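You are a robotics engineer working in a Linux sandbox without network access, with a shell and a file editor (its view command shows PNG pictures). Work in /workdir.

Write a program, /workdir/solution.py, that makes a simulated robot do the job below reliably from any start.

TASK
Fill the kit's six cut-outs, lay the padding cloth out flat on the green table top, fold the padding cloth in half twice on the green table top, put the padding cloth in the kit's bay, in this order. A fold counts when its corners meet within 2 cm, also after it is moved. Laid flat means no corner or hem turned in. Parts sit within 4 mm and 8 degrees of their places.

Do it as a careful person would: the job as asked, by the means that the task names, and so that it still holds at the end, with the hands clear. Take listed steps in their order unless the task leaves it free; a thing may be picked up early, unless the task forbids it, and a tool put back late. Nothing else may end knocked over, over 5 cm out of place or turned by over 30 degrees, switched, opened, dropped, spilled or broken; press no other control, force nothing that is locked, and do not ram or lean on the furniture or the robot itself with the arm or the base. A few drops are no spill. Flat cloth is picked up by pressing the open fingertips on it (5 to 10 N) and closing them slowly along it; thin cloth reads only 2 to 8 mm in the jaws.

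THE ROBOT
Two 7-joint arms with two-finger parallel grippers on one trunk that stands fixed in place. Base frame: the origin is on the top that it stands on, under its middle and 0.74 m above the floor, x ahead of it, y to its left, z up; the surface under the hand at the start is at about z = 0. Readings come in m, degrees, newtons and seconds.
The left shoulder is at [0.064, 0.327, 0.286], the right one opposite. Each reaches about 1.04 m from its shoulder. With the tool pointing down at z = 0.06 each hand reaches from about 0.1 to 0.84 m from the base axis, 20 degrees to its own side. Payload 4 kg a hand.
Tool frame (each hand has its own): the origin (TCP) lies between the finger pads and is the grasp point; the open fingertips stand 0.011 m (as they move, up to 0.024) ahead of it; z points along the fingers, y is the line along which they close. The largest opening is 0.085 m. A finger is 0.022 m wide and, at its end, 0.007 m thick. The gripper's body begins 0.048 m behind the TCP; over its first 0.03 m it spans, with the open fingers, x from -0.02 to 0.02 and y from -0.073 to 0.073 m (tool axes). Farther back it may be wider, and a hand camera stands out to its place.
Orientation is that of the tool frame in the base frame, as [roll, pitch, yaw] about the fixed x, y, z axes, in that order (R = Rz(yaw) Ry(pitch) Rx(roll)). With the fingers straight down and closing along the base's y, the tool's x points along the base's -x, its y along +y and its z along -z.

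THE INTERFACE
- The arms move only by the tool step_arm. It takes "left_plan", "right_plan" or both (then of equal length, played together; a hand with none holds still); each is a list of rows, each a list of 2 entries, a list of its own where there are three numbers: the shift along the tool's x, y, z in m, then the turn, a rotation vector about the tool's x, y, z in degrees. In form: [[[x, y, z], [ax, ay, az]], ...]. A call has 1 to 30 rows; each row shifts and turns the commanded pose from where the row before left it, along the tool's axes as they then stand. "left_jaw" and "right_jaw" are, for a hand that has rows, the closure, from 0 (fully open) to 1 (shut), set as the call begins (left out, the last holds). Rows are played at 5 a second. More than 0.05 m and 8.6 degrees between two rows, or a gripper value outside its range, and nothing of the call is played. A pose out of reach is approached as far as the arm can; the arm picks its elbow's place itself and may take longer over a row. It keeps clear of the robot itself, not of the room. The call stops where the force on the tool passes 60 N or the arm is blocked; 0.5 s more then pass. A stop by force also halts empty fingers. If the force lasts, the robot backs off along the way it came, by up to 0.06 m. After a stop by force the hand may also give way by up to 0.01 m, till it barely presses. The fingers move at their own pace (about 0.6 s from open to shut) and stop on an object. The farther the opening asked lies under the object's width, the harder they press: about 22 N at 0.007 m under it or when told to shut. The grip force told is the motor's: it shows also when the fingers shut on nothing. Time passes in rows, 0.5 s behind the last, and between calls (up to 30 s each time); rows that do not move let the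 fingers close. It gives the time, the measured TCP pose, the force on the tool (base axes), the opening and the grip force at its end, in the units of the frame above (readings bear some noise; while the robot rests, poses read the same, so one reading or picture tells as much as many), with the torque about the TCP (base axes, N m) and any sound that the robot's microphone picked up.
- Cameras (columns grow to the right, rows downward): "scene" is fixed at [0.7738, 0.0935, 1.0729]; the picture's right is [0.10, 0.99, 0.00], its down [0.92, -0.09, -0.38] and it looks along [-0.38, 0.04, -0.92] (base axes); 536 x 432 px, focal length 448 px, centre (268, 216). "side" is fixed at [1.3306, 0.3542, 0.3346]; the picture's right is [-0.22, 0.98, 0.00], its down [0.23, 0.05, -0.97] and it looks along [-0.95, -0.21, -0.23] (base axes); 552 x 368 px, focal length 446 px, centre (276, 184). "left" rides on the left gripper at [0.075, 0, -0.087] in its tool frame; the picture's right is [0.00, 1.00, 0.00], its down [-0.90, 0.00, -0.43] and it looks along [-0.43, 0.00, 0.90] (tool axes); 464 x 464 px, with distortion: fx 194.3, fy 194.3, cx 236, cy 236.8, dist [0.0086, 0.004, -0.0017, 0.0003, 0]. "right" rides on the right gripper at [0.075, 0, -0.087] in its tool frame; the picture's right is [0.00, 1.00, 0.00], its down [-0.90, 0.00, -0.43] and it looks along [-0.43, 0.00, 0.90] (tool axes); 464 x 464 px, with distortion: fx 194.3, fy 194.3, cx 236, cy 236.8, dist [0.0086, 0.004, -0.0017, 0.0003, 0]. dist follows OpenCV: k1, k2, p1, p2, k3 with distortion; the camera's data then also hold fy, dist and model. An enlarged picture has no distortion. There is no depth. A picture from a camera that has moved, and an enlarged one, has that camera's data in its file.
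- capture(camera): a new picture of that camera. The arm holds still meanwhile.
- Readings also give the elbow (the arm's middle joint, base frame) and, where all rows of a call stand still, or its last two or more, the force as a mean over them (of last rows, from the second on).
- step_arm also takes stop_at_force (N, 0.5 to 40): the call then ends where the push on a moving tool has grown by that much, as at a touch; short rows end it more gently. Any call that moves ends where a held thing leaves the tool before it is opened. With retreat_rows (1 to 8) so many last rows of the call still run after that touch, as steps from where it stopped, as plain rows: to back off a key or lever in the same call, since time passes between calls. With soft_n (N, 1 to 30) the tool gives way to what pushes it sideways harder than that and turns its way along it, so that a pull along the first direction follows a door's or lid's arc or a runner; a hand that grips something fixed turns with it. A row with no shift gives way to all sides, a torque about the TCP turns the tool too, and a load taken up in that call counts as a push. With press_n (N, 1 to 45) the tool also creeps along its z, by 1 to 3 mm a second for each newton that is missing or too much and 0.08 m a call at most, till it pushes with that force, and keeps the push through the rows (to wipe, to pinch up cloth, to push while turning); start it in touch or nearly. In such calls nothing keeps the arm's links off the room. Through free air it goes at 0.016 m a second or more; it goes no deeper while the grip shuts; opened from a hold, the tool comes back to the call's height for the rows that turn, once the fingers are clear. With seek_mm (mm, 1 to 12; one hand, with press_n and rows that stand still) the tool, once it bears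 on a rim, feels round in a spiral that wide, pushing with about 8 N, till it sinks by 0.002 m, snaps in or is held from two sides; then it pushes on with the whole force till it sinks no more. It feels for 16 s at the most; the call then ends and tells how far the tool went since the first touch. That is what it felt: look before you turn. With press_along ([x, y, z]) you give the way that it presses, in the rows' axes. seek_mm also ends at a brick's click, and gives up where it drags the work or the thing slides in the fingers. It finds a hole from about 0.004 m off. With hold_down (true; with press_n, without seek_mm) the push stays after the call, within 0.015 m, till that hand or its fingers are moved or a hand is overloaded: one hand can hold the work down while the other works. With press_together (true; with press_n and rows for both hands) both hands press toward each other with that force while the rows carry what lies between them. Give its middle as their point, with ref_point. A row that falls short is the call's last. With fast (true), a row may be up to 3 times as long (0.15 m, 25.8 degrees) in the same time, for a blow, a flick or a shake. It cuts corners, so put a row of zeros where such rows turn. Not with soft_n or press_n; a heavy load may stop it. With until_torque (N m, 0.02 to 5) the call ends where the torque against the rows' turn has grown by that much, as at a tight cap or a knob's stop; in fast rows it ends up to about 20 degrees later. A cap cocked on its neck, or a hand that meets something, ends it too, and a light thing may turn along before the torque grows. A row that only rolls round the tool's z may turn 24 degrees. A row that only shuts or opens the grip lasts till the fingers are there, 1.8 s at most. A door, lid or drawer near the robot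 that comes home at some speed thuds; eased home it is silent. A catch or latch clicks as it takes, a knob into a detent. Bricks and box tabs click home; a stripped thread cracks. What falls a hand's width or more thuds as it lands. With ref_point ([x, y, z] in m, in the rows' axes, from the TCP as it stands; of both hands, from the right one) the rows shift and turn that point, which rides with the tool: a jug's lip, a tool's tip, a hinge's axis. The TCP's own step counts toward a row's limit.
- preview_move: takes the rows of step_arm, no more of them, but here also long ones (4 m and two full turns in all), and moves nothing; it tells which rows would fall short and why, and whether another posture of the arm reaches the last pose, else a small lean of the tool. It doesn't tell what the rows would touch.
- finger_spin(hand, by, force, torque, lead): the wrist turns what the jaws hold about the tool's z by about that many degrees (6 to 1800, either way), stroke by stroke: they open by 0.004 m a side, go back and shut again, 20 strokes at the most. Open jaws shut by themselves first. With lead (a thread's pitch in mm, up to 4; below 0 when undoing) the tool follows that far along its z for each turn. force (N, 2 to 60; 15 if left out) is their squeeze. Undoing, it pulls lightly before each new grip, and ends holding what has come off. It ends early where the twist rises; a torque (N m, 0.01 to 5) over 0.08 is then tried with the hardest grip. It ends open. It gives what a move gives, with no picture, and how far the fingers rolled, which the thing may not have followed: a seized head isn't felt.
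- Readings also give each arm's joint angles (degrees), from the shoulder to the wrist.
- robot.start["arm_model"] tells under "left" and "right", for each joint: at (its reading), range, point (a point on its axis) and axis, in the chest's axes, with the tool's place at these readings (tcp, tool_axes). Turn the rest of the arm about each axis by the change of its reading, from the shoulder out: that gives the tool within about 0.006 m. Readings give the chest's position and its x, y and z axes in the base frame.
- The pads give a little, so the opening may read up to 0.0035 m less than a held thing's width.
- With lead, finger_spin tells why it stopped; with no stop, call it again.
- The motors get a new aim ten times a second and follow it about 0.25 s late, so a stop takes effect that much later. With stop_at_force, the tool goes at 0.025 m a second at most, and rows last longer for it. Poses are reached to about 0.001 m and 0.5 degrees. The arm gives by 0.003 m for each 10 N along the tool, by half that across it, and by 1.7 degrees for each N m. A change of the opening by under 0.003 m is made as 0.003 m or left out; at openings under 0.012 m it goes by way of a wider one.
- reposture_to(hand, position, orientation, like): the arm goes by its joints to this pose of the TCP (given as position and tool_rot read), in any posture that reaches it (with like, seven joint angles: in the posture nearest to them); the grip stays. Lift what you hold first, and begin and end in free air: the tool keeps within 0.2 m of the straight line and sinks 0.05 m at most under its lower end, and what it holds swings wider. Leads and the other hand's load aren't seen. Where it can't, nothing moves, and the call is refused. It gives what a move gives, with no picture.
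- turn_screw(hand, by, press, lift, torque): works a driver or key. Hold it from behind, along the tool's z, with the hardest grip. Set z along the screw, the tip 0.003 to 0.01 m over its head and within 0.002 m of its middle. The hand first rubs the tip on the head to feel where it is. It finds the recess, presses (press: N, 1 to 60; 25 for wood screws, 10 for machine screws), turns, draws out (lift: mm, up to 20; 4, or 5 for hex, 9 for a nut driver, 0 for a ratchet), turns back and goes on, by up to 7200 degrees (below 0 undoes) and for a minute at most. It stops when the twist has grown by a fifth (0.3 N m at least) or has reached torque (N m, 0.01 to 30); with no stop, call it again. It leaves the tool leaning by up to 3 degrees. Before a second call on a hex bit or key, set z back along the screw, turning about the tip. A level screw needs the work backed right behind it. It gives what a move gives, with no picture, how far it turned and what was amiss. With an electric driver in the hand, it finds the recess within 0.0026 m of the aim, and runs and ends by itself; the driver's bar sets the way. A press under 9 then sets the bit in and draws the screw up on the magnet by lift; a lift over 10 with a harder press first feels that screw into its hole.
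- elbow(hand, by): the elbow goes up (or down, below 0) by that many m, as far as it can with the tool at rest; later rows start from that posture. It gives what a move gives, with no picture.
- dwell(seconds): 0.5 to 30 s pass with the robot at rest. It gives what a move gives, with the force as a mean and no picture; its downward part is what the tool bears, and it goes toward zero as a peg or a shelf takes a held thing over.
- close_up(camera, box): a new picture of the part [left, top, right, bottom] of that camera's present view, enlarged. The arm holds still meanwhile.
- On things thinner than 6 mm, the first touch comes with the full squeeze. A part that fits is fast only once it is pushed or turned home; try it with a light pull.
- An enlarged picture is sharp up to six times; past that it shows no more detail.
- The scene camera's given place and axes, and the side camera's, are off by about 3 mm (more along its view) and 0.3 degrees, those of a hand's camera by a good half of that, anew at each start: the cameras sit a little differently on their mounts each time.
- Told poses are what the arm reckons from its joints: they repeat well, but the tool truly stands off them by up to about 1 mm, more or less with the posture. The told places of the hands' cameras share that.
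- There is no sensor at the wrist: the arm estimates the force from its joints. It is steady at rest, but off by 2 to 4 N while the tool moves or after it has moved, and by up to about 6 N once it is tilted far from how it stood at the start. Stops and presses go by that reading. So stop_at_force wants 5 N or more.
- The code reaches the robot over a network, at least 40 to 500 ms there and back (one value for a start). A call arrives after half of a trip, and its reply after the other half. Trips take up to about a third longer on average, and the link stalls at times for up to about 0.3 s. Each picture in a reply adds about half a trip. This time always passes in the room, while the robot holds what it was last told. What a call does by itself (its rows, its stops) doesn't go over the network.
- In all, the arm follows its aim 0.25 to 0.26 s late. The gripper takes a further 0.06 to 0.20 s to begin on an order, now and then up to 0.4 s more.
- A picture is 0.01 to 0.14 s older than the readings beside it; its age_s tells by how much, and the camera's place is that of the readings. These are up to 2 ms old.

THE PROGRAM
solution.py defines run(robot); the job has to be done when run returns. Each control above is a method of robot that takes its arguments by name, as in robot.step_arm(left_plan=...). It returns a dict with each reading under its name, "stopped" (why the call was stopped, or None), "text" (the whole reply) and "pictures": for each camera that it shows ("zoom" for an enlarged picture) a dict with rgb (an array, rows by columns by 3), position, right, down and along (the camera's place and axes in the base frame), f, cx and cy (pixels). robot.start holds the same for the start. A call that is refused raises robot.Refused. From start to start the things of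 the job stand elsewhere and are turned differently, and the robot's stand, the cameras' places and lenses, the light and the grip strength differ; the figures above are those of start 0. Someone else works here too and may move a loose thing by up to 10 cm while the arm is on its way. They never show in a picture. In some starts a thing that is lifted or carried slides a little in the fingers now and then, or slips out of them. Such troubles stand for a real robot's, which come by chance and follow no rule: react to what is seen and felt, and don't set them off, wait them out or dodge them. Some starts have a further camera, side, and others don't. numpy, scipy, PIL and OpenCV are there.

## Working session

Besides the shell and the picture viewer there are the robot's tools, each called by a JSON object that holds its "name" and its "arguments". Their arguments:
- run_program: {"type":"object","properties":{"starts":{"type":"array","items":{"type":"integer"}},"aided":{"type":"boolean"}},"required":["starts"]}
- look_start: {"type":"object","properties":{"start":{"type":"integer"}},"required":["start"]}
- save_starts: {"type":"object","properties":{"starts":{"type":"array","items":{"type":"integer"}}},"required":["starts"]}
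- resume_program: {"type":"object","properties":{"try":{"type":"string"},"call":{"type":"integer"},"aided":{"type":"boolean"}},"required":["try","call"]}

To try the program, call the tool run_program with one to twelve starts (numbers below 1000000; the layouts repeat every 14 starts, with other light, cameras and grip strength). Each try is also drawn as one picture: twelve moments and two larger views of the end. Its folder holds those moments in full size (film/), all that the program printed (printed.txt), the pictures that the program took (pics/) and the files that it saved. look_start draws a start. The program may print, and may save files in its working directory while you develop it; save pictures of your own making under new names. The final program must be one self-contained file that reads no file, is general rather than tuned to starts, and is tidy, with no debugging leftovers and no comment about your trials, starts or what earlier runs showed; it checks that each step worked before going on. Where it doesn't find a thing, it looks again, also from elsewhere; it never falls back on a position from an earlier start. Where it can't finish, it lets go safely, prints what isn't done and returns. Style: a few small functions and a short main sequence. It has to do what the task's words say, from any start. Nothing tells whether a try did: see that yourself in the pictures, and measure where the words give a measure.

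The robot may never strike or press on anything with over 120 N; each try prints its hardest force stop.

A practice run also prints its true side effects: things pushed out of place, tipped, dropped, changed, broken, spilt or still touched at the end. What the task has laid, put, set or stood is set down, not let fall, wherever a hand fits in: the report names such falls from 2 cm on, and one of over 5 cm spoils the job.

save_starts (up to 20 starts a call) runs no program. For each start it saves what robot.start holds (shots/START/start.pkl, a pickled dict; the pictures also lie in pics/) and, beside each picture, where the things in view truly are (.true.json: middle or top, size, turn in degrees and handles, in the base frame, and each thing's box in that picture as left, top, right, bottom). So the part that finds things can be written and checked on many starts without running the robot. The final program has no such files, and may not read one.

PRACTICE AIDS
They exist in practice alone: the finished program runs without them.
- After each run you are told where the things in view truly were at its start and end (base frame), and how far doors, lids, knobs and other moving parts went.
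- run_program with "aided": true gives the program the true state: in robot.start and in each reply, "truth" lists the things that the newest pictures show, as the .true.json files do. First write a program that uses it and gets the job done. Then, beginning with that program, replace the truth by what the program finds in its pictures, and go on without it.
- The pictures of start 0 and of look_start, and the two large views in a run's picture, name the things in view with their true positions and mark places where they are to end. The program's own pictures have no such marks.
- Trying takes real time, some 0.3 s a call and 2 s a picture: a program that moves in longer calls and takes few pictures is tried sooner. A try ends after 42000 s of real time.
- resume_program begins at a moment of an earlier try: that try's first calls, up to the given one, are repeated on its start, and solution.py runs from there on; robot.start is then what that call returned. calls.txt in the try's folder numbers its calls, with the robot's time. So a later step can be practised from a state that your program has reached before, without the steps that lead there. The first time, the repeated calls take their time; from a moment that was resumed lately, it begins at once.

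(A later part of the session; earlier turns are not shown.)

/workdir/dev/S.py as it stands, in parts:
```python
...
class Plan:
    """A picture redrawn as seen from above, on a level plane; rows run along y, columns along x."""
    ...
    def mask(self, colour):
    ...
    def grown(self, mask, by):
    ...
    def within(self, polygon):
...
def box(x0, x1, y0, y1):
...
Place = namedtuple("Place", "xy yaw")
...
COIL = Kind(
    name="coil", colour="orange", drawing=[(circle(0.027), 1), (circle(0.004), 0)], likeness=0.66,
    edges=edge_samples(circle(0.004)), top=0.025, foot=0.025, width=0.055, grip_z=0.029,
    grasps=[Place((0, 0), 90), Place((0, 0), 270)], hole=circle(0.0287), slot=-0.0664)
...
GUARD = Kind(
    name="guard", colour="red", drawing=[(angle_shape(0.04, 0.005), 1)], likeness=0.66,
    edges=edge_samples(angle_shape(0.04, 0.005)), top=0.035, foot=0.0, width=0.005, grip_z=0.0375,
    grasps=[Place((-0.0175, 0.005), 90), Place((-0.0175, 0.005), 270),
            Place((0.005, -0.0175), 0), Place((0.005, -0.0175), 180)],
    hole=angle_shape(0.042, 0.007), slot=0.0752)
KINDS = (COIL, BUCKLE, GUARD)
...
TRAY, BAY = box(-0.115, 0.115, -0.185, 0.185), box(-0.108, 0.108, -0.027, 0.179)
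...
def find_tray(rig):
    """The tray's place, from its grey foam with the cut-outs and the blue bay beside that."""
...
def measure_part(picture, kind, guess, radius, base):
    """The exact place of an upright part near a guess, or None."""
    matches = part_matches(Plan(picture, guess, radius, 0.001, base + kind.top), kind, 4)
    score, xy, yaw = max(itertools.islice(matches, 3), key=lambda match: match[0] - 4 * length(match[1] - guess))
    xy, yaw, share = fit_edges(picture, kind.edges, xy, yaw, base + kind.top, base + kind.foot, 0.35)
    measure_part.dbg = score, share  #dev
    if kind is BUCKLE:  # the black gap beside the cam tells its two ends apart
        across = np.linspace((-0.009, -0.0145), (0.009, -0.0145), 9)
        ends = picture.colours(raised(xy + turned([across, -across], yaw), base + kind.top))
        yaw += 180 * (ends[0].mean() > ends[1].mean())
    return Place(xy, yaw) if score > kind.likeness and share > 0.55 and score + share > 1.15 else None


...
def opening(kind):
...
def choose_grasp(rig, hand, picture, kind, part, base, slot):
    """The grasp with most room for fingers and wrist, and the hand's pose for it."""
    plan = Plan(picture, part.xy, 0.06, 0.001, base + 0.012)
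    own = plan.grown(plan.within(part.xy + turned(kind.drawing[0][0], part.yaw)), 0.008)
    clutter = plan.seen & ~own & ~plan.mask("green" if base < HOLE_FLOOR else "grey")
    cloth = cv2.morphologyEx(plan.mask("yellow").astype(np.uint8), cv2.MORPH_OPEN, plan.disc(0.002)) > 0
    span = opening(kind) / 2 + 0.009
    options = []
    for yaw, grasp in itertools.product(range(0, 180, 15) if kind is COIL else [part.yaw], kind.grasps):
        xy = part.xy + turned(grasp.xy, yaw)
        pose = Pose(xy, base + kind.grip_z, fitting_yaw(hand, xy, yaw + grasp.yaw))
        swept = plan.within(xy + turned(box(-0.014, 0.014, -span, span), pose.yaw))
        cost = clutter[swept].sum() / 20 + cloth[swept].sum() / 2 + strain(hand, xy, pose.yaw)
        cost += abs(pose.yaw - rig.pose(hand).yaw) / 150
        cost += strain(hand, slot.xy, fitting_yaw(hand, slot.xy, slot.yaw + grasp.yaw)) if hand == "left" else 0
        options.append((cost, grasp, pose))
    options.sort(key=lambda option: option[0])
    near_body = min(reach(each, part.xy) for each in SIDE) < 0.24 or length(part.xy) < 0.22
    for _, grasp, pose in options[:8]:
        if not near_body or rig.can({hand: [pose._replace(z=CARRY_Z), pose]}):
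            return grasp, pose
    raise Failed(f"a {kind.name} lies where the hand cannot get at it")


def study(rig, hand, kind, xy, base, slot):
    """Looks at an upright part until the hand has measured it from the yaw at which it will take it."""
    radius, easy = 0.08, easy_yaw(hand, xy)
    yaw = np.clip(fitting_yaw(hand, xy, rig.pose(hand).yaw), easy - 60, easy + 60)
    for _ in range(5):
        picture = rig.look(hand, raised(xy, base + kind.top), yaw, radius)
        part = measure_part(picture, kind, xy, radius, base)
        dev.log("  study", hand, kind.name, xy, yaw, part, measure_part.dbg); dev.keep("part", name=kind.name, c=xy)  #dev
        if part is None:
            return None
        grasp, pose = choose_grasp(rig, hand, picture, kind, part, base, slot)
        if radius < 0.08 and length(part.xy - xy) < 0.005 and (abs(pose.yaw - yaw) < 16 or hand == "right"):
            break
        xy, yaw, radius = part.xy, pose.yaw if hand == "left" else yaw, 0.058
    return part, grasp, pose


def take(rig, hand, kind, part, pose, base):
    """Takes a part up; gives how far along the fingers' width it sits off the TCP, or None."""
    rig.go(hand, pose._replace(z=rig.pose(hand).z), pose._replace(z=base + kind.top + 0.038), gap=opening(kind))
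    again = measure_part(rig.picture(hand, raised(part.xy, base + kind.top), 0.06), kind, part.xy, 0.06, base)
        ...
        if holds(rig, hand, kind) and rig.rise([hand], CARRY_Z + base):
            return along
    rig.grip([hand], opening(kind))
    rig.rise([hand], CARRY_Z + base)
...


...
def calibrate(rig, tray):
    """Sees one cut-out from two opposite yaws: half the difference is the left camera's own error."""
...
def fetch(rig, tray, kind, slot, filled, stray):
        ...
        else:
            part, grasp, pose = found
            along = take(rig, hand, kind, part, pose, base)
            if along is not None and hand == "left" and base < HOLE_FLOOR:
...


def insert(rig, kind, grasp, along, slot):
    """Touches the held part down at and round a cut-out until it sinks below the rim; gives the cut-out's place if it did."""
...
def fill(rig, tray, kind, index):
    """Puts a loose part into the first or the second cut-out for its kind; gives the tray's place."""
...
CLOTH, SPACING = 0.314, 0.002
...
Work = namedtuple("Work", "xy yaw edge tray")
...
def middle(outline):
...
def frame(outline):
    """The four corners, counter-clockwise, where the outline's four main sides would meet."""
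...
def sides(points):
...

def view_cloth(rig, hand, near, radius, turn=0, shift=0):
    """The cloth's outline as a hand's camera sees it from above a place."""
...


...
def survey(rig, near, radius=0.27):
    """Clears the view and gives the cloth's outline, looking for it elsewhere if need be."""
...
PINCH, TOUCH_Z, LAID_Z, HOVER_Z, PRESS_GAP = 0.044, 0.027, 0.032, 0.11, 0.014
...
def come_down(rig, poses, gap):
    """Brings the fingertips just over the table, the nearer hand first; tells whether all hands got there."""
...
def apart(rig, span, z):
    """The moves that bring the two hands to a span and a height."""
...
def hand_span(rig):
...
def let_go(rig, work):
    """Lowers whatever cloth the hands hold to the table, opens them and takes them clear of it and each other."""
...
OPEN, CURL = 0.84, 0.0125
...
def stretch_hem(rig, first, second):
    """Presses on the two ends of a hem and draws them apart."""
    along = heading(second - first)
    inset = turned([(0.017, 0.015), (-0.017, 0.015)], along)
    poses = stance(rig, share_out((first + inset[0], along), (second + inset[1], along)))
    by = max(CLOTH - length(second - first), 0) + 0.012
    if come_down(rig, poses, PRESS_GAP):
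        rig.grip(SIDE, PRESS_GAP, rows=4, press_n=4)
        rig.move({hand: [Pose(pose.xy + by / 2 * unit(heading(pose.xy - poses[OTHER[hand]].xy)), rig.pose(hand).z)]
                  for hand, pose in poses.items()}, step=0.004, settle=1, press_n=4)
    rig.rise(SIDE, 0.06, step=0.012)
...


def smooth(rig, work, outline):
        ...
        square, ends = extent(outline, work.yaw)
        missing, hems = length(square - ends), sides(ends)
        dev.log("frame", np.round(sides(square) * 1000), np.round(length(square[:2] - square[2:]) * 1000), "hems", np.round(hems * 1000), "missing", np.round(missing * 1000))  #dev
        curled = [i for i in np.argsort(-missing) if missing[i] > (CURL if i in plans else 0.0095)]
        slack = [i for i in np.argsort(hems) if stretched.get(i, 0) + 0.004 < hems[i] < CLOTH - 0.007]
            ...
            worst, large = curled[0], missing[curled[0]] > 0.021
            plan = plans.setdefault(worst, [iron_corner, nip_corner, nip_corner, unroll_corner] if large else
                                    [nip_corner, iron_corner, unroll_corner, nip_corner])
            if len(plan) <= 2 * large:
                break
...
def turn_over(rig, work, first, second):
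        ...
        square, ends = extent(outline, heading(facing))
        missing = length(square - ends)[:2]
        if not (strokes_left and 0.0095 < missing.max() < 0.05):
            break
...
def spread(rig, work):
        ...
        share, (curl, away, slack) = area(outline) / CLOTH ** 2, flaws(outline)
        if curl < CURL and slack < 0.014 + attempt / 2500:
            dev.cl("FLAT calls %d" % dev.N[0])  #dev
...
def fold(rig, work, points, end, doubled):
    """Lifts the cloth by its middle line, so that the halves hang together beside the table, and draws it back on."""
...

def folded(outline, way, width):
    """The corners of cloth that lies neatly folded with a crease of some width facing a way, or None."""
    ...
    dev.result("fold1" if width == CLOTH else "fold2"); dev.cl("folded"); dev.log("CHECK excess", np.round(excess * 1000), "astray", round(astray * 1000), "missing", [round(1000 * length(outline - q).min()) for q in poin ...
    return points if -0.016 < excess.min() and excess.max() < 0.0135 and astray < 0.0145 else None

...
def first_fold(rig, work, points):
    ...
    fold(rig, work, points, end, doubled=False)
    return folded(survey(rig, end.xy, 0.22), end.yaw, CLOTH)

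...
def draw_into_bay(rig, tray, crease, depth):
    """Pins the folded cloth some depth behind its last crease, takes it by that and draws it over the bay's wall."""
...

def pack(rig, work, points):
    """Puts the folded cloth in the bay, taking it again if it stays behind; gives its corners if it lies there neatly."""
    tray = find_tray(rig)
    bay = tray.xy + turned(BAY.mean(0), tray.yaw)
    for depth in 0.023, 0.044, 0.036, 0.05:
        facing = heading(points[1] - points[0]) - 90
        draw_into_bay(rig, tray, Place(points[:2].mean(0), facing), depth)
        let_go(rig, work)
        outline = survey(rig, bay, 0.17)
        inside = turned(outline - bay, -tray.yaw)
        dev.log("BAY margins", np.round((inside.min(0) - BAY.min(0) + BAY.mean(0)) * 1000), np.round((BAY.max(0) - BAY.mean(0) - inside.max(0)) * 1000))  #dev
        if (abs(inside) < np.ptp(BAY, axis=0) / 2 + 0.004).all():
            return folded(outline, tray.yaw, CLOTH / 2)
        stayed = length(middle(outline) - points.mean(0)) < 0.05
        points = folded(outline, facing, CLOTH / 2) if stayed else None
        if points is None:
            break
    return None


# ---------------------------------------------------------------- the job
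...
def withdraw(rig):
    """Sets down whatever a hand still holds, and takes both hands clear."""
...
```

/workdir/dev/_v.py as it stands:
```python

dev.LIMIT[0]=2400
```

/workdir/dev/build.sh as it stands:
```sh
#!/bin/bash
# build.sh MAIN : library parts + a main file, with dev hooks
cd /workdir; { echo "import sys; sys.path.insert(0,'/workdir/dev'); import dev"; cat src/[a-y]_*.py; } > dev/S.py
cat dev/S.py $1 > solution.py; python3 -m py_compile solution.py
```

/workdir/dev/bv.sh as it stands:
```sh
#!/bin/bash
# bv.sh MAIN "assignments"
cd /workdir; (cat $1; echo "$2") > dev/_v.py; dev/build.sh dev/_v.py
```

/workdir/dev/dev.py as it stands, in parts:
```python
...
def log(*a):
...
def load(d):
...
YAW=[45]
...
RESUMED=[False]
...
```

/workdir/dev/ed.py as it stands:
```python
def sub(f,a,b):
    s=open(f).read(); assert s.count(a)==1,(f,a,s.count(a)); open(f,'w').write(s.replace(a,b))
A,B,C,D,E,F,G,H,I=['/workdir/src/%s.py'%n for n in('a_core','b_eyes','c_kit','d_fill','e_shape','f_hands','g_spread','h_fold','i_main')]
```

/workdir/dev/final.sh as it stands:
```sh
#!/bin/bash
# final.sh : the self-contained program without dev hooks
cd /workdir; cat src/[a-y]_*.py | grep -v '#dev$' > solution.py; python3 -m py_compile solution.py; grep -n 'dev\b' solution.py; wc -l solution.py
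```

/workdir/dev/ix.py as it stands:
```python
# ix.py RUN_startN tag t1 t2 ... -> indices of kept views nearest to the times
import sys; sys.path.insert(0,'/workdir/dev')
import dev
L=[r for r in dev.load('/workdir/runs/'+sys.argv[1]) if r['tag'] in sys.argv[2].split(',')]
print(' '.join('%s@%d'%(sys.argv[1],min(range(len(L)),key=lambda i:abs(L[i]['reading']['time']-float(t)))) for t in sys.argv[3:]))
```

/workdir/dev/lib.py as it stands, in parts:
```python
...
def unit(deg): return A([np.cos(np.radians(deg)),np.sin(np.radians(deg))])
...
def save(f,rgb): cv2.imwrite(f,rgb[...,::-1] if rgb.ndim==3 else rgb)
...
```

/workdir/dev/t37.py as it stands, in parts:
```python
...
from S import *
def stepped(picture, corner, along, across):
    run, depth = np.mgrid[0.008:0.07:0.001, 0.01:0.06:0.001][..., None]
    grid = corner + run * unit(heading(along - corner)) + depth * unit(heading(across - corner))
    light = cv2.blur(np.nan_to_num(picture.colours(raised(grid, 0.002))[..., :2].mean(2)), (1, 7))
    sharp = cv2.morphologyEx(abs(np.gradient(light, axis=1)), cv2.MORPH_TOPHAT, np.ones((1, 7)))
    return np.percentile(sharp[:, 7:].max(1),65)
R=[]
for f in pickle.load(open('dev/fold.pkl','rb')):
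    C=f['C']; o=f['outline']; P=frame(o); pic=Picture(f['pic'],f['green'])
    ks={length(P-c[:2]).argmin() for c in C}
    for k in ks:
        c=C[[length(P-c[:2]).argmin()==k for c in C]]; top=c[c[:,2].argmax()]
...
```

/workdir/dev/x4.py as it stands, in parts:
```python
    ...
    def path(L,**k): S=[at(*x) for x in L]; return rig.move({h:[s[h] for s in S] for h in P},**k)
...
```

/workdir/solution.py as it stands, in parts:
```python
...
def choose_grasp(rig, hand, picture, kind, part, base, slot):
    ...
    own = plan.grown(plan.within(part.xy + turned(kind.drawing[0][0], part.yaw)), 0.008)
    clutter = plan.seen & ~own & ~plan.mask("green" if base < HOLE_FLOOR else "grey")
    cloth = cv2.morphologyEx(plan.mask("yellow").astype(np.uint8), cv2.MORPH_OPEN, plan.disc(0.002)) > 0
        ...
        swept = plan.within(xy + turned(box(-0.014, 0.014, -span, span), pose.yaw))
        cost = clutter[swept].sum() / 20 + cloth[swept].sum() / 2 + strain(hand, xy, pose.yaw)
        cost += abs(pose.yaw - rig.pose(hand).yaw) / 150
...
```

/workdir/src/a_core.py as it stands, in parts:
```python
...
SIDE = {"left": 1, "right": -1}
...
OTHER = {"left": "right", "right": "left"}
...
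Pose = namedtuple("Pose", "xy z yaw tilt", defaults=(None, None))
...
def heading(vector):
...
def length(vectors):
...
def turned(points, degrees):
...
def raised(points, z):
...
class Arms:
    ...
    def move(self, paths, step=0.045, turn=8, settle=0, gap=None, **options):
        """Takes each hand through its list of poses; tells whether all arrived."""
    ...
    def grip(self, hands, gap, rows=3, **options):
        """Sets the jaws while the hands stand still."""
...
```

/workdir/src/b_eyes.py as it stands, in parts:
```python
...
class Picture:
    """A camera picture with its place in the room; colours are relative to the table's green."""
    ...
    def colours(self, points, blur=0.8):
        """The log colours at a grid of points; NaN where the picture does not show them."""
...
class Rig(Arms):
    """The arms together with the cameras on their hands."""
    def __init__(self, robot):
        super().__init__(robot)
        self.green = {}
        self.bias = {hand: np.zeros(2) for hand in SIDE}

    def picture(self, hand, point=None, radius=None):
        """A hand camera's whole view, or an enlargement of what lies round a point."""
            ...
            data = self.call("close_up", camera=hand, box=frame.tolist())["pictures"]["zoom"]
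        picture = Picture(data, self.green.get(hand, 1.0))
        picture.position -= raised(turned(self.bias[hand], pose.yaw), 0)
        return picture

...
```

```bash
cd /workdir && cat dev/t21.py | head -30; python3 dev/t21.py '120_*' '107_*' '11*' 2>&1 | cut -c1-150 | tail -80
```

```text
# effect of each corner stroke
import sys,glob,re; sys.path.insert(0,'/workdir/dev')
from S import *
R={}
for a in sys.argv[1:]:
  for d in sorted(glob.glob('/workdir/runs/'+a),key=lambda d:int(d.split('start')[-1])):
    views=[r for r in dev.load(d) if r['tag']=='cloth' and r['outline'] is not None]
    def st(r,k):
        o=r['outline']; F=frame(o); T=o[np.argmax(o@(F-F.mean(0)).T,0)]
        C=np.array([t for t in r['truth'] if t['name']=='padding cloth'][0]['own_corners']); i=length(F-C[k,:2]).argmin()
        return '%d/%d/%d'%(1000*length(F[i]-C[k,:2]),1000*length(F[i]-T[i]),1000*C[k,2])
    L=open(d+'/log.txt').read().split('\n'); chain={}; out=[]
    times=[int(l.split()[0]) for l in L if 'survey area' in l.lower()]
    for l in L:
        if 'SURVEY' in l:
            out+=['c%d %s'%(k,v) for k,v in chain.items()]; chain={}
        m=re.search(r'^ *(\d+) +# (iron|unroll|nip)\w* c(\d)',l)
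        if m:
            t,k=int(m[1]),int(m[3]); tb=max(x for x in times if x<=t); ta=min([x for x in times if x>t],default=None)
            if ta is None: continue
            b=min(views,key=lambda r:abs(r['reading']['time']-tb)); a_=min(views,key=lambda r:abs(r['reading']['time']-ta))
            chain[k]=chain.get(k,'t%d '%tb+st(b,k))+' %s '%m[2][0]+st(a_,k)
    out+=['c%d %s'%(k,v) for k,v in chain.items()]
    print(d.split('/')[-1]); print('\n'.join('   '+o for o in out))
120_start54
   c0 t474 10/11/1 n 2/3/1
120_start55
   c3 t1260 11/10/1 n 5/3/1
   c0 t1440 9/11/11 n 8/10/8
   c3 t2164 38/29/1 i 39/26/1 n 32/16/1 n 32/13/1 u 24/18/1 i 11/10/9 i 10/10/8
120_start56
   c1 t555 23/14/1 n 0/2/1
120_start57
   c3 t1206 30/18/14 n 22/13/15 i 11/4/15
   c3 t1789 21/13/17 n 16/8/18 i 18/8/18
   c1 t1835 10/10/8 n 5/5/5
120_start58
   c3 t666 50/48/20 i 18/14/15 i 24/17/20
   c1 t829 10/10/1 n 4/3/1
   c1 t1485 42/23/1 i 37/22/1 n 31/18/1 n 17/10/1 u 25/16/1 i 17/10/18 i 16/7/18
   c3 t1568 38/23/25 i 21/9/24
   c1 t1937 25/16/11 n 24/9/11 i 16/8/18 u 22/12/13
   c3 t1977 19/12/14 n 13/4/15
120_start59

120_start60
   c1 t399 10/12/1 n 11/13/1 i 9/12/1 u 12/13/4 n 8/8/1
120_start61
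   c1 t696 20/14/1 n 4/4/1
120_start62
   c2 t808 24/22/1 i 24/23/1 n 28/27/1
   c3 t1110 40/20/11 n 33/20/13 i 16/8/23
120_start63
   c2 t866 16/14/1 n 14/10/1
   c1 t1283 25/17/1 n 1/4/1
   c3 t1321 18/14/1 n 11/7/1 i 17/16/1 u 18/12/1
   c3 t2115 17/11/10 n 18/11/10
   c1 t2228 15/9/18 n 11/7/16
120_start64

120_start65
   c1 t1219 33/25/9 i 19/16/8 n 15/9/8
Traceback (most recent call last):
  File "/workdir/dev/t21.py", line 7, in <module>
    views=[r for r in dev.load(d) if r['tag']=='cloth' and r['outline'] is not None]
                      ~~~~~~~~^^^
  File "/workdir/dev/dev.py", line 23, in load
    with open(d+'/data.pkl','rb') as f:
         ~~~~^^^^^^^^^^^^^^^^^^^^
FileNotFoundError: [Errno 2] No such file or directory: '/workdir/runs/107_start42/data.pkl'
```

```bash
cd /workdir && cat > dev/e121.py <<'E'
import sys; sys.path.insert(0,'dev')
from ed import *
# guards next to each other
sub(C,'''    return Place(xy, yaw) if score > kind.likeness and share > 0.55 and score + share > 1.15 else None''',
'''    alike = score > kind.likeness or score > 0.45 and share > 0.85  # a close neighbour spoils the score, not the edges
    return Place(xy, yaw) if alike and share > 0.55 and score + share > 1.15 else None''')
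sub(C,'''    grasps=[Place((-0.0175, 0.005), 90), Place((-0.0175, 0.005), 270),
            Place((0.005, -0.0175), 0), Place((0.005, -0.0175), 180)],''',
'''    grasps=[Place(xy, yaw + flip) for out in (0.005, 0.017) for flip in (0, 180)
            for xy, yaw in (((-0.0175, out), 90), ((out, -0.0175), 0))],''')
sub(D,'''    """The grasp with most room for fingers and wrist, and the hand's pose for it."""''','''    """The grasp with most room for fingers and wrist, and the hand's pose and opening for it."""''')
sub(D,'''    span = opening(kind) / 2 + 0.009
    options = []
    for yaw, grasp in itertools.product(range(0, 180, 15) if kind is COIL else [part.yaw], kind.grasps):''',
'''    yaws, options = range(0, 180, 15) if kind is COIL else [part.yaw], []
    for yaw, grasp, gap in itertools.product(yaws, kind.grasps, (opening(kind), kind.width + 0.009)):''')
sub(D,'''box(-0.014, 0.014, -span, span), pose.yaw))''','''box(-0.014, 0.014, -gap / 2 - 0.009, gap / 2 + 0.009), pose.yaw))''')
sub(D,'''        cost += abs(pose.yaw - rig.pose(hand).yaw) / 150
''','''        cost += abs(pose.yaw - rig.pose(hand).yaw) / 150 + 150 * length(np.array(grasp.xy)) - 80 * gap
''')
sub(D,'''        options.append((cost, grasp, pose))''','''        options.append((cost, grasp, pose, gap))''')
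sub(D,'''    for _, grasp, pose in options[:8]:''','''    for _, grasp, pose, gap in options[:16]:''')
sub(D,'''            return grasp, pose
''','''            return grasp, pose, gap
''')
sub(D,'''        grasp, pose = choose_grasp(''','''        grasp, pose, gap = choose_grasp(''')
sub(D,'''    return part, grasp, pose
''','''    dev.log("  grasp", grasp, gap)  #dev
    return part, grasp, pose, gap
''')
sub(D,'''def take(rig, hand, kind, part, pose, base):''','''def take(rig, hand, kind, part, pose, gap, base):''')
sub(D,'''pose._replace(z=base + kind.top + 0.038), gap=opening(kind))''','''pose._replace(z=base + kind.top + 0.038), gap=gap)''')
sub(D,'''            return along
    rig.grip([hand], opening(kind))''','''            return along
    rig.grip([hand], gap)''')
sub(D,'''            part, grasp, pose = found
            along = take(rig, hand, kind, part, pose, base)''','''            part, grasp, pose, gap = found
            along = take(rig, hand, kind, part, pose, gap, base)''')
# latest picture
sub(B,'''        self.green = {}
''','''        self.green, self.latest = {}, None
''')
sub(B,'''        picture = Picture(data, self.green.get(hand, 1.0))
        picture.position -= raised(turned(self.bias[hand], pose.yaw), 0)
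        return picture''','''        self.latest = Picture(data, self.green.get(hand, 1.0))
        self.latest.position -= raised(turned(self.bias[hand], pose.yaw), 0)
        return self.latest''')
# stepped layers
sub(H,'''def folded(outline, way, width):''','''def stepped(picture, corner, along, across):
    """Whether an upper layer's edge shows well inside the side that runs from one corner along to another."""
    run, depth = np.mgrid[0.008:0.07:0.001, 0.01:0.06:0.001][..., None]
    grid = corner + run * unit(heading(along - corner)) + depth * unit(heading(across - corner))
    light = cv2.blur(np.nan_to_num(picture.colours(raised(grid, 0.002))[..., :2].mean(2)), (1, 7))
    sharp = cv2.morphologyEx(abs(np.gradient(light, axis=1)), cv2.MORPH_TOPHAT, np.ones((1, 7)))
    dev.log("  step", np.percentile(sharp[:, 7:].max(1), 65))  #dev
    return np.mean(sharp[:, 7:].max(1) > 0.034) > 0.35


def folded(rig, outline, way, width):''')
sub(H,'''    return points if -0.016 < excess.min() and excess.max() < 0.0135 and astray < 0.0145 else None''',
'''    fanned = any(stepped(rig.latest, *points[order]) for order in ([2, 3, 1], [2, 1, 3]))
    return points if -0.016 < excess.min() and excess.max() < 0.0135 and astray < 0.0145 and not fanned else None''')
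s=open(H).read().replace('folded(survey(','folded(rig, survey(').replace('folded(outline, ','folded(rig, outline, '); open(H,'w').write(s)
sub(H,'for depth in 0.023, 0.044, 0.036, 0.05:','for depth in 0.023, 0.028, 0.034, 0.044:')
# blunt tips
sub(E,'''def view_cloth(''','''def curls(outline, square, ends):
    """How far each corner is curled; one that is turned in both falls short of its place and is blunt."""
    seen = [turned(outline - end, -heading(tip - square.mean(0))).T for tip, end in zip(square, ends)]
    blunt = np.array([np.ptp(across[along > -0.008]) / 2 - 0.008 for along, across in seen])
    return np.maximum(length(square - ends), 0.72 * (length(square - ends) + blunt))


def view_cloth(''')
sub(G,'''        missing, hems = length(square - ends), sides(ends)''','''        missing, curl, hems = length(square - ends), curls(outline, square, ends), sides(ends)''')
sub(G,'''"missing", np.round(missing * 1000))  #dev''','''"missing", np.round(missing * 1000), np.round(curl * 1000))  #dev''')
sub(G,'''np.argsort(-missing) if missing[i] > (CURL if i in plans else 0.0095)]''','''np.argsort(-missing) if curl[i] > CURL or missing[i] > 0.0095 and i not in plans]''')
sub(G,'''[iron_corner, nip_corner, nip_corner, unroll_corner] if large else
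                                    [nip_corner, iron_corner, unroll_corner, nip_corner])
            if len(plan) <= 2 * large:''','''[iron_corner, nip_corner, nip_corner, iron_corner, unroll_corner, iron_corner] if large else
                                    [nip_corner, iron_corner, unroll_corner, iron_corner, nip_corner])
            if len(plan) <= 4 * large:''')
sub(G,'''    missing = length(square - ends)
    return missing.max(), unit(heading(square.mean(0) - square[missing.argmax()])), CLOTH - sides(ends).min()''',
'''    missing = np.maximum(length(square - ends), np.minimum(curls(outline, square, ends), 0.02))
    return missing.max(), unit(heading(square.mean(0) - square[missing.argmax()])), CLOTH - sides(ends).min()''')
sub(G,'''        if curl < CURL and slack''','''        if curl < max(CURL, attempt / 1400) and slack''')
sub(G,'''    """Presses on the two ends of a hem and draws them apart."""
    along = heading(second - first)
    inset = turned([(0.017, 0.015), (-0.017, 0.015)], along)''','''    """Presses on the two ends of a hem and draws them apart; coming down outward, the fingers turn no raised tip in."""
    along = heading(second - first)
    inset = turned([(0.025, 0.015), (-0.025, 0.015)], along)''')
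sub(G,'''    by = max(CLOTH - length(second - first), 0) + 0.012
    if come_down(rig, poses, PRESS_GAP):
        rig.grip(SIDE, PRESS_GAP, rows=4, press_n=4)
        rig.move({hand: [Pose(pose.xy + by / 2 * unit(heading(pose.xy - poses[OTHER[hand]].xy)), rig.pose(hand).z)]
                  for hand, pose in poses.items()}, step=0.004, settle=1, press_n=4)''',
'''    by = max(CLOTH - length(second - first), 0) + 0.028
    if come_down(rig, {hand: pose._replace(z=TOUCH_Z + 0.018) for hand, pose in poses.items()}, PRESS_GAP):
        rig.move(apart(rig, hand_span(rig) + 0.016, TOUCH_Z), step=0.01)
        rig.grip(SIDE, PRESS_GAP, rows=4, press_n=4)
        rig.move({hand: [Pose(pose.xy + by / 2 * unit(heading(pose.xy - poses[OTHER[hand]].xy)), rig.pose(hand).z)]
                  for hand, pose in poses.items()}, step=0.004, settle=1, press_n=4)''')
E
python3 dev/e121.py && cat > dev/x40.py <<'E'

def run(robot):
    rig=Rig(robot); dev.RESUMED[0]=True; dev.YAW[0]=WORK.yaw
    p=folded(rig,survey(rig,WORK.edge.xy+0.15*unit(WORK.edge.yaw),0.17),WORK.edge.yaw,CLOTH/2)
    print(pack(rig,WORK,p))
W45=Work(np.array([0.3461,0.079]),45,Place(np.array([0.4843,-0.1228]),135),Place(np.array([0.594,0.311]),45))
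W90=Work(np.array([0.331,0.]),0,Place(np.array([0.527,-0.045]),180),Place(np.array([0.3,0.543]),90))
WORK=W45
_st=stance
def stance(rig,grips,turn=0,goal=None):
    P=_st(rig,grips,turn,goal)
    return {h:p._replace(tilt=TILT*unit(grips[h][1])) for h,p in P.items()}
E
dev/bv.sh dev/x40.py "TILT=4"; python3 dev/vw.py 2 400 cloth $(python3 dev/ix.py 120_start60 cloth 973 1026); grep -n "" runs/120_start64/calls.txt | cut -d: -f2 | sed -n 100,116p | tr '\n' ';'
```

```text
100 159.3 s step_arm;101 159.4 s close_up;102 161.8 s step_arm;103 161.9 s capture;104 164.0 s step_arm;105 164.1 s close_up;106 166.3 s step_arm;107 166.4 s close_up;108 167.8 s step_arm;109 167.8 s close_up;110 170.1 s step_arm;111 171.7 s step_arm;112 173.0 s step_arm;113 174.2 s step_arm;114 176.6 s step_arm;115 176.6 s capture;116 178.7 s step_arm;
```

View /workdir/dev/m1.png

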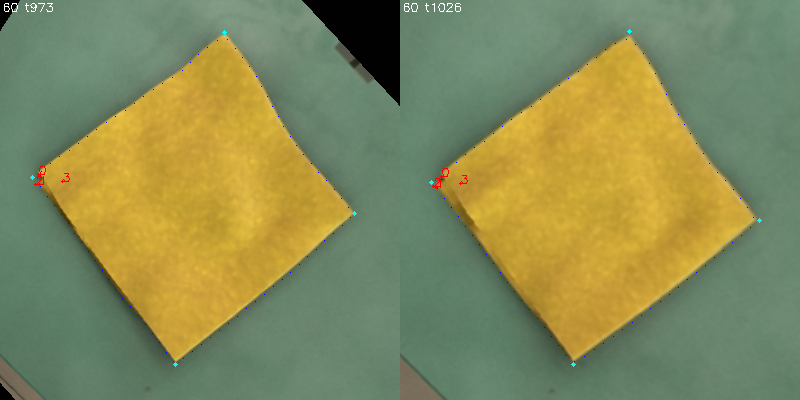

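```bash
cd /workdir && python3 - <<'E'
import sys; sys.path.insert(0,'dev')
from ed import *
s=open(H).read(); i=s.index('def pack(')
s=s[:i]+'''def pack(rig, work, points):
    """Puts the folded cloth in the bay, taking it again if it stays behind; gives its corners if it lies there neatly."""
    tray, centre = find_tray(rig), points.mean(0)
    bay = tray.xy + turned(BAY.mean(0), tray.yaw)
    outline = survey(rig, centre, 0.17)
    for depth in 0.022, 0.027, 0.034, 0.044:
        points = folded(rig, outline, heading(points[1] - points[0]) - 90, CLOTH / 2)
        if points is None or length(middle(outline) - centre) > 0.12:
            break
        crease = outline[length(outline - points[:2].mean(0)).argmin()]
        dev.log("crease bow", length(crease - points.mean(0)) - length(points[:2].mean(0) - points.mean(0)))  #dev
        draw_into_bay(rig, tray, Place(crease, heading(points[1] - points[0]) - 90), depth)
        let_go(rig, work)
        outline = survey(rig, bay, 0.17)
        inside = turned(outline - bay, -tray.yaw)
        dev.log("BAY margins", np.round((inside.min(0) - BAY.min(0) + BAY.mean(0)) * 1000), np.round((BAY.max(0) - BAY.mean(0) - inside.max(0)) * 1000))  #dev
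        if (abs(inside) < np.ptp(BAY, axis=0) / 2 + 0.004).all():
            return folded(rig, outline, tray.yaw, CLOTH / 2)
    return None
'''
open(H,'w').write(s)
E
cat > dev/x41.py <<'E'

def run(robot):
    rig=Rig(robot); dev.RESUMED[0]=True
    tray=find_tray(rig); calibrate(rig,tray)
    for i in range(2): tray=fill(rig,tray,GUARD,i)
    withdraw(rig)
E
dev/bv.sh dev/x41.py ""; python3 - <<'E'
import sys,pickle; sys.path.insert(0,'/workdir/dev')
from S import *
o_=[]
for f in pickle.load(open('dev/fold.pkl','rb')):
    if f['fold']!=2 or int(f['run'][:3])<107 or f['C'][:,2].min()>0.0035: continue
    o=f['outline']; P=frame(o); k=length(P-f['C'][:,:2].mean(0)).argmin(); P=np.roll(P,2-k,0)
    c=o[length(o-P[:2].mean(0)).argmin()]; o_.append('%s %.1f'%(f['run'][-2:],1000*(length(c-P.mean(0))-length(P[:2].mean(0)-P.mean(0)))))
print(o_)
E
```

```text
['43 -0.4', '50 -0.8', '53 -0.5', '48 0.7', '48 -0.1', '48 -0.6', '48 -0.3', '48 -1.0', '48 -0.8', '48 -0.0', '48 -1.1', '54 -1.5', '55 -0.2', '55 -0.6', '56 -0.2', '57 -1.2', '58 0.4', '58 -0.9', '59 -0.7', '60 -2.9', '60 -1.9', '61 -0.2', '62 -1.3', '63 -1.0', '65 -0.9']
```

{"name": "resume_program", "arguments": {"try": "120_start64", "call": 113, "aided": true}}

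```text
start 64: the program ran to its end; ended at 276 s after 63 calls; force stops 0; side effects: none; picture: runs/121_start64/film.png
truly, at the start (base frame, m): lashing coil middle [0.463, 0.028, 0.013], turned 35.0 degrees; small cam buckle middle [0.4, 0.174, 0.01], turned -170.0 degrees; edge guard middle [0.5, 0.13, 0.018], turned -56.0 degrees; lashing coil middle [0.373, 0.075, 0.013], turned 145.0 degrees; small cam buckle middle [0.381, -0.042, 0.01], turned 111.0 degrees; edge guard middle [0.583, 0.091, 0.018], turned -56.0 degrees; padding cloth middle [0.136, -0.145, 0.019], its own corners [[0.139, -0.246, 0.006], [0.188, -0.146, 0.001], [0.203, -0.087, 0.012], [0.084, -0.097, 0.001]], 20% lying open; green table top top [0.276, 0.163, 0.0], turned 45.0 degrees; kit's bay top [0.54, 0.365, 0.004], turned 45.0 degrees; leaflet middle [0.317, 0.495, 0.133], turned 45.0 degrees; kit tray middle [0.594, 0.311, 0.012], turned 45.0 degrees
truly, at the end (base frame, m): lashing coil middle [0.646, 0.165, 0.029], turned 36.0 degrees; small cam buckle middle [0.65, 0.264, 0.026], turned 45.0 degrees; edge guard middle [0.698, 0.311, 0.034], turned 45.0 degrees; lashing coil middle [0.599, 0.213, 0.029], turned 70.0 degrees; small cam buckle middle [0.698, 0.217, 0.026], turned 45.0 degrees; edge guard middle [0.746, 0.264, 0.034], turned 45.0 degrees; padding cloth middle [0.136, -0.145, 0.019], its own corners [[0.139, -0.246, 0.006], [0.188, -0.146, 0.001], [0.203, -0.087, 0.012], [0.084, -0.097, 0.001]], 20% lying open; green table top top [0.276, 0.163, 0.0], turned 45.0 degrees; kit's bay top [0.54, 0.365, 0.004], turned 45.0 degrees; leaflet middle [0.317, 0.495, 0.133], turned 45.0 degrees; kit tray middle [0.594, 0.311, 0.012], turned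 45.0 degrees
```

```bash
cd /workdir && cut -c1-150 runs/121_start64/log.txt; cat > dev/t38.py <<'E'
# would the wider acceptance take wrong things?
import glob,re
for d in sorted(glob.glob('runs/*/log.txt')):
    L=open(d).read().split('\n')
    for i,l in enumerate(L):
        m=re.search(r'(study|seated|again).*None \[([\d.]+) ([\d.]+)\]',l)
        if m and float(m[2])>0.45 and float(m[3])>0.85 and '120_start64' not in d: print(d[5:-8],l[:150],'|',L[i+1][:110])
E
python3 dev/t38.py | head -20
```

```text
  177 tray 0.7704 [0.597 0.309] 45
  186 bias [0. 0.]
  191   study left guard [0.532 0.124] 180.1 [[0.5287 0.1219] 304.5] [0.5947 0.9868]
  194   study left guard [0.5287 0.1219] 124.5 [[0.5274 0.1208] 304.4] [0.6242 0.9737]
  194   grasp [[0.017 -0.0175] 180] 0.014
  195   again None [0.4932 0.2632]
  199   grip 0.0048 -0.5031 [[ 19.1 -17.9  19.4] 0]
  203   hole [[-1.8277  2.2269] 45.08] [0.8726 0.9487] 0.0048
  206   above [-0.1309 -0.0398] 0.1103 [[ 19.2 -17.2  20. ] 1]
  210   TAP [0 0] 8
  210   above [0.299  3.7779] 0.01271 [[ 19.6 -17.5  20.5] 1]
  214   TAP [0. 4.] 8.4
  215   above [0.506  0.3128] 0.0121 [[ 19.3 -16.9  20.2] 1]
  218   TAP [0 0] 8.1
  218   above [ 0.9288 -0.6778] -0.08747 [[ 19.  -17.3  20. ] 1]
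  222   TAP [1.3 0. ] 7.9
  222   above [1.0742 2.009 ] 0.3134 [[ 20.1 -17.3  20.2] 0]
  225   TAP [0.65   1.1258] 8
  227   above [-0.0584  1.1622] -0.1891 [[ 19.3 -16.9  20.2] 1]
  230   TAP [-0.65    1.1258] 8
  231   above [-1.3337 -0.533 ] 0.312 [[ 19.7 -17.5  20.3] 1]
  234   TAP [-1.3  0. ] 8.2
  235   above [-0.6985 -1.3118] -0.2892 [[ 19.2 -16.5  20.4] 1]
  239   TAP [-0.65   -1.1258] -0.1
  243   seated [[-0.1258 -1.1004] 0.2944] [0.7838 0.7632] [[0.746 0.264 0.034] 45 0]
  248   study left guard [0.506 0.13 ] 179.9 [[0.5028 0.1289] 304.3] [0.7636 0.9737]
  250   study left guard [0.5028 0.1289] 124.3 [[0.5011 0.1279] 304.1] [0.7973 0.9737]
  250   grasp [[0.017 -0.0175] 180] 0.014
  252   again None [0.5614 0.5]
  256   grip 0.0052 0.1182 [[ 19.5 -17.6  21. ] 0]
  262   hole [[-1.3712  1.608 ] 44.94] [0.8668 0.9615] 0.0048
  265   above [-0.0929 -0.4498] -0.03886 [[ 20.5 -17.4  21.5] 0]
  269   TAP [0 0] 1.8
  272   seated [[-0.4797 -0.459 ] 0.2093] [0.7895 0.9605] [[0.698 0.311 0.034] 45 0]
044_start8   180   seated None [0.4954 0.8947] [[0.649 0.265 0.026] 45 0] |   183 tray 0.7762 [0.594 0.312] 45
```

```bash
cd /workdir && cat > dev/t39.py <<'E'
import sys,glob; sys.path.insert(0,'/workdir/dev')
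from S import *
K={k.name:k for k in KINDS}; T=[]
for d in sorted(glob.glob('runs/12[01]_*')):
    L=dev.load(d); g=[r['green'] for r in L if r.get('green') is not None and r.get('hand','left')=='left']
    if g: green=g[0]
    out=[]
    for r,nx in zip(L,L[1:]):
        if r['tag']!='part' or nx['tag']!='again': continue
        kind=K[r['name']]; pic=Picture(r['pic'],green); part=measure_part(pic,kind,r['c'],0.058,0)
        if not part: continue
        plan=Plan(pic,part.xy,0.06,0.001,0.012); own=plan.grown(plan.within(part.xy+turned(kind.drawing[0][0],part.yaw)),0.008)
        clutter=plan.seen&~own&~plan.mask('green')
        solid=plan.seen&~own&np.any([plan.mask(c) for c in('orange','red','yellow','grey','blue')],0)
        s=''
        for M in clutter,solid:
            c={}
            for yaw,grasp,gap in itertools.product(range(0,180,15) if kind is COIL else [part.yaw],kind.grasps,(opening(kind),kind.width+0.009)):
                xy=part.xy+turned(grasp.xy,yaw); sw=plan.within(xy+turned(box(-0.014,0.014,-gap/2-0.009,gap/2+0.009),yaw+grasp.yaw))
                key=gap==opening(kind) and max(grasp.xy)<0.01; c[key]=min(c.get(key,1e9),M[sw].sum())
            s+=' %d/%d'%(c[True],c[False])
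        out.append(kind.name[0]+s)
        if kind is GUARD:
            im=np.clip(np.exp(np.nan_to_num(pic.colours(raised(plan.xy,0.012))))*110,0,255); T.append(np.hstack([im,np.dstack([solid*255,clutter*120,own*120])]))
    print(d[5:],' | '.join(out))
n=6; T+=[T[0]*0]*(-len(T)%n); dev.save('dev/m1.png',np.vstack([np.hstack(T[i:i+n]) for i in range(0,len(T),n)]))
E
python3 dev/t39.py
```

```text
120_start54 c 2/2 115/106 | c 0/0 4/6 | b 1/1 0/0 | b 1/1 0/0 | g 75/15 222/85 | g 72/14 1/0
120_start55 c 0/0 0/0 | c 0/0 0/0 | c 0/0 16/16 | b 0/0 0/0 | b 0/0 0/0 | g 12/0 0/0 | g 11/0 29/16
120_start56 c 0/0 15/19 | c 0/0 4/7 | b 0/0 0/0 | b 112/93 110/76 | g 58/3 35/31 | g 22/6 173/38
120_start57 c 0/0 0/0 | c 0/0 0/0 | b 0/0 0/0 | b 0/0 0/0 | g 3/0 0/0 | g 0/0 0/0 | g 0/0 0/0 | g 0/0 0/0
120_start58 c 0/0 8/8 | c 0/0 74/44 | b 0/0 1/1 | b 0/0 0/0 | g 43/1 232/72 | g 17/0 221/116
120_start59 c 0/0 0/0 | c 0/0 0/0 | c 0/0 0/0 | b 0/0 0/0 | b 0/0 0/0 | b 0/0 0/0 | b 0/0 0/0 | g 4/0 43/9 | g 27/0 0/0
120_start60 c 0/0 0/0 | c 0/0 0/0 | b 0/0 0/0 | b 0/0 0/0 | g 17/0 40/17 | g 0/0 54/21
120_start61 c 0/0 23/26 | c 0/0 0/1 | b 0/0 0/0 | b 0/0 0/0 | g 0/0 131/41 | g 11/0 240/68 | g 0/0 80/9 | g 0/0 0/0
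120_start62 c 0/0 114/92 | c 7/7 194/147 | c 0/0 57/54 | b 0/0 47/26 | b 3/3 0/0 | b 0/0 0/0 | b 0/0 0/0 | g 84/27 271/99 | g 95/12 267/82 | g 0/0 308/95 | g 68/36 302/85 | g 67/6 214/77
120_start63 c 0/0 0/0 | c 0/0 0/0 | b 0/0 0/0 | b 0/0 0/0 | g 44/1 12/11 | g 0/0 0/0
120_start64 c 1/1 160/62 | c 0/0 51/45 | b 0/0 0/0 | b 0/0 1/0 | g 274/89 37/0
120_start65 c 0/0 0/0 | c 0/0 7/7 | b 0/0 0/0 | b 0/0 0/0 | g 17/0 12/0 | g 0/0 0/0
121_start64 g 346/91 355/163 | g 221/75 278/107
```

View /workdir/dev/m1.png

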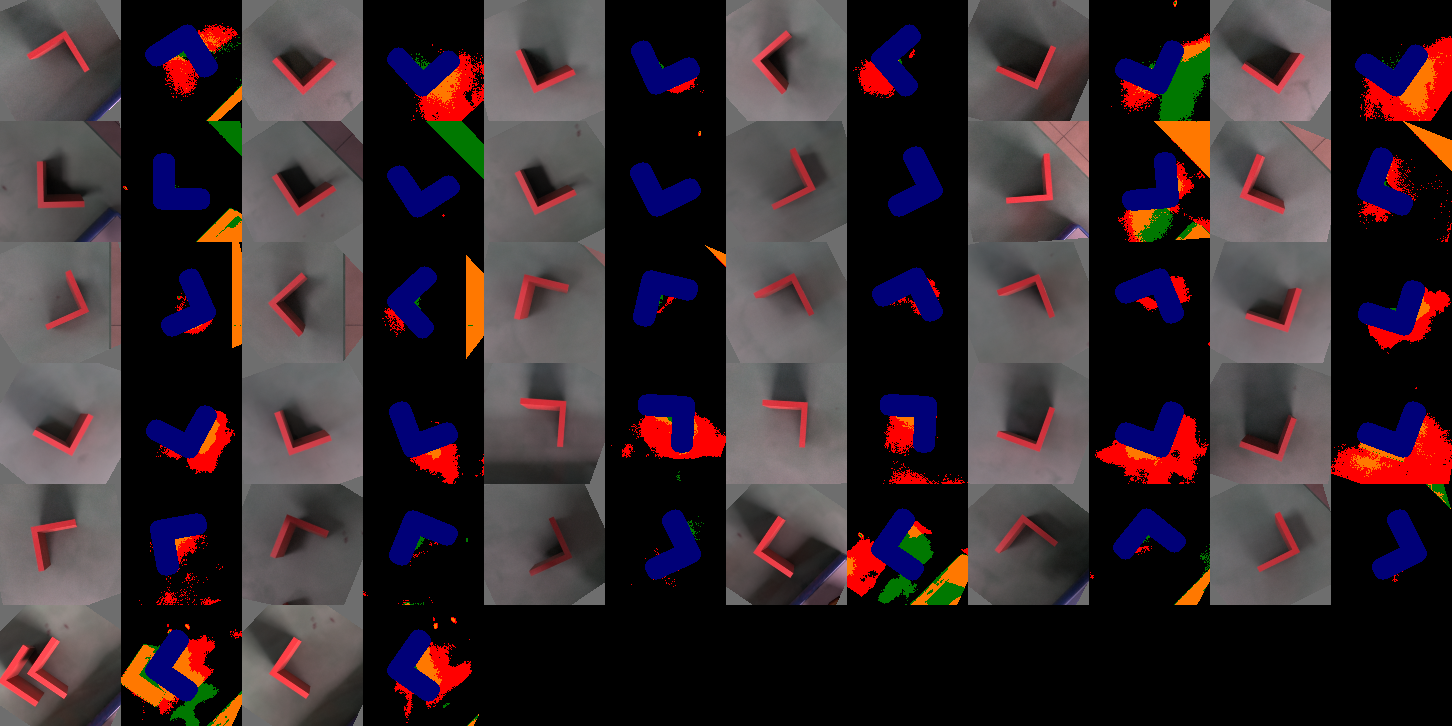

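```bash
cd /workdir && sed -i "s/solid=plan.seen.*/solid=plan.grown(length(np.dstack(np.gradient(np.dstack([plan.light, plan.red, plan.blue]), axis=(0, 1)))) > 0.14, 0.002)\&~own/" dev/t39.py && python3 dev/t39.py
```

```text
120_start54 c 2/2 0/0 | c 0/0 0/0 | b 1/1 0/0 | b 1/1 0/0 | g 75/15 0/0 | g 72/14 118/41
120_start55 c 0/0 0/0 | c 0/0 0/0 | c 0/0 0/0 | b 0/0 0/0 | b 0/0 0/0 | g 12/0 153/43 | g 11/0 119/20
120_start56 c 0/0 0/0 | c 0/0 0/0 | b 0/0 0/0 | b 112/93 0/0 | g 58/3 136/51 | g 22/6 131/41
120_start57 c 0/0 0/0 | c 0/0 0/0 | b 0/0 0/0 | b 0/0 39/39 | g 3/0 193/36 | g 0/0 114/39 | g 0/0 123/34 | g 0/0 0/0
120_start58 c 0/0 0/0 | c 0/0 0/0 | b 0/0 0/0 | b 0/0 0/0 | g 43/1 0/0 | g 17/0 0/0
120_start59 c 0/0 0/0 | c 0/0 0/0 | c 0/0 0/0 | b 0/0 0/0 | b 0/0 0/0 | b 0/0 0/0 | b 0/0 0/0 | g 4/0 0/0 | g 27/0 83/1
120_start60 c 0/0 0/0 | c 0/0 0/0 | b 0/0 0/0 | b 0/0 0/0 | g 17/0 0/0 | g 0/0 0/0
120_start61 c 0/0 0/0 | c 0/0 0/0 | b 0/0 0/0 | b 0/0 0/0 | g 0/0 0/0 | g 11/0 60/15 | g 0/0 57/19 | g 0/0 82/9
120_start62 c 0/0 0/0 | c 7/7 0/0 | c 0/0 0/0 | b 0/0 3/3 | b 3/3 8/9 | b 0/0 71/58 | b 0/0 0/0 | g 84/27 0/0 | g 95/12 0/0 | g 0/0 0/0 | g 68/36 0/0 | g 67/6 0/0
120_start63 c 0/0 0/0 | c 0/0 0/0 | b 0/0 23/22 | b 0/0 41/41 | g 44/1 55/0 | g 0/0 29/0
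120_start64 c 1/1 0/0 | c 0/0 0/0 | b 0/0 0/0 | b 0/0 52/36 | g 274/89 43/23
120_start65 c 0/0 0/0 | c 0/0 0/0 | b 0/0 0/0 | b 0/0 0/0 | g 17/0 0/0 | g 0/0 0/0
121_start64 g 346/91 120/18 | g 221/75 8/5
```

View /workdir/dev/m1.png

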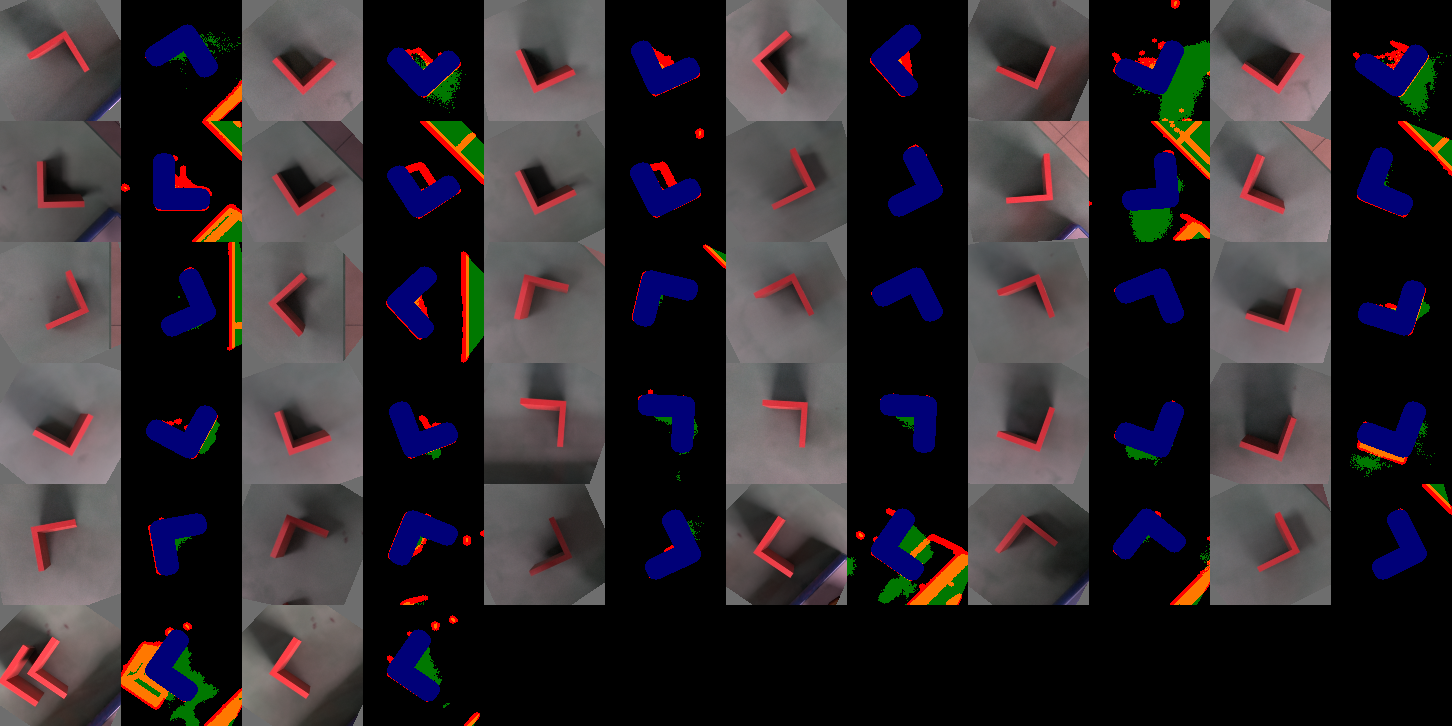

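```bash
cd /workdir && python3 - <<'E'
import sys; sys.path.insert(0,'dev')
from ed import *
sub(D,'''    clutter = plan.seen & ~own & ~plan.mask(''','''    slopes = np.gradient(np.dstack([plan.light, plan.red, plan.blue]), axis=(0, 1))
    clutter = plan.grown(length(np.dstack(slopes)) > 0.14, 0.002) & ~own & ~plan.mask(''')
sub(D,'cost = clutter[swept].sum() / 20','cost = clutter[swept].sum() / 12')
E
dev/final.sh; cp solution.py dev/final_121.py; python3 -m pyflakes solution.py 2>&1 | head; awk 'length>130' solution.py | wc -l
```

```text
1466 solution.py
python3.13: No module named pyflakes
3
```

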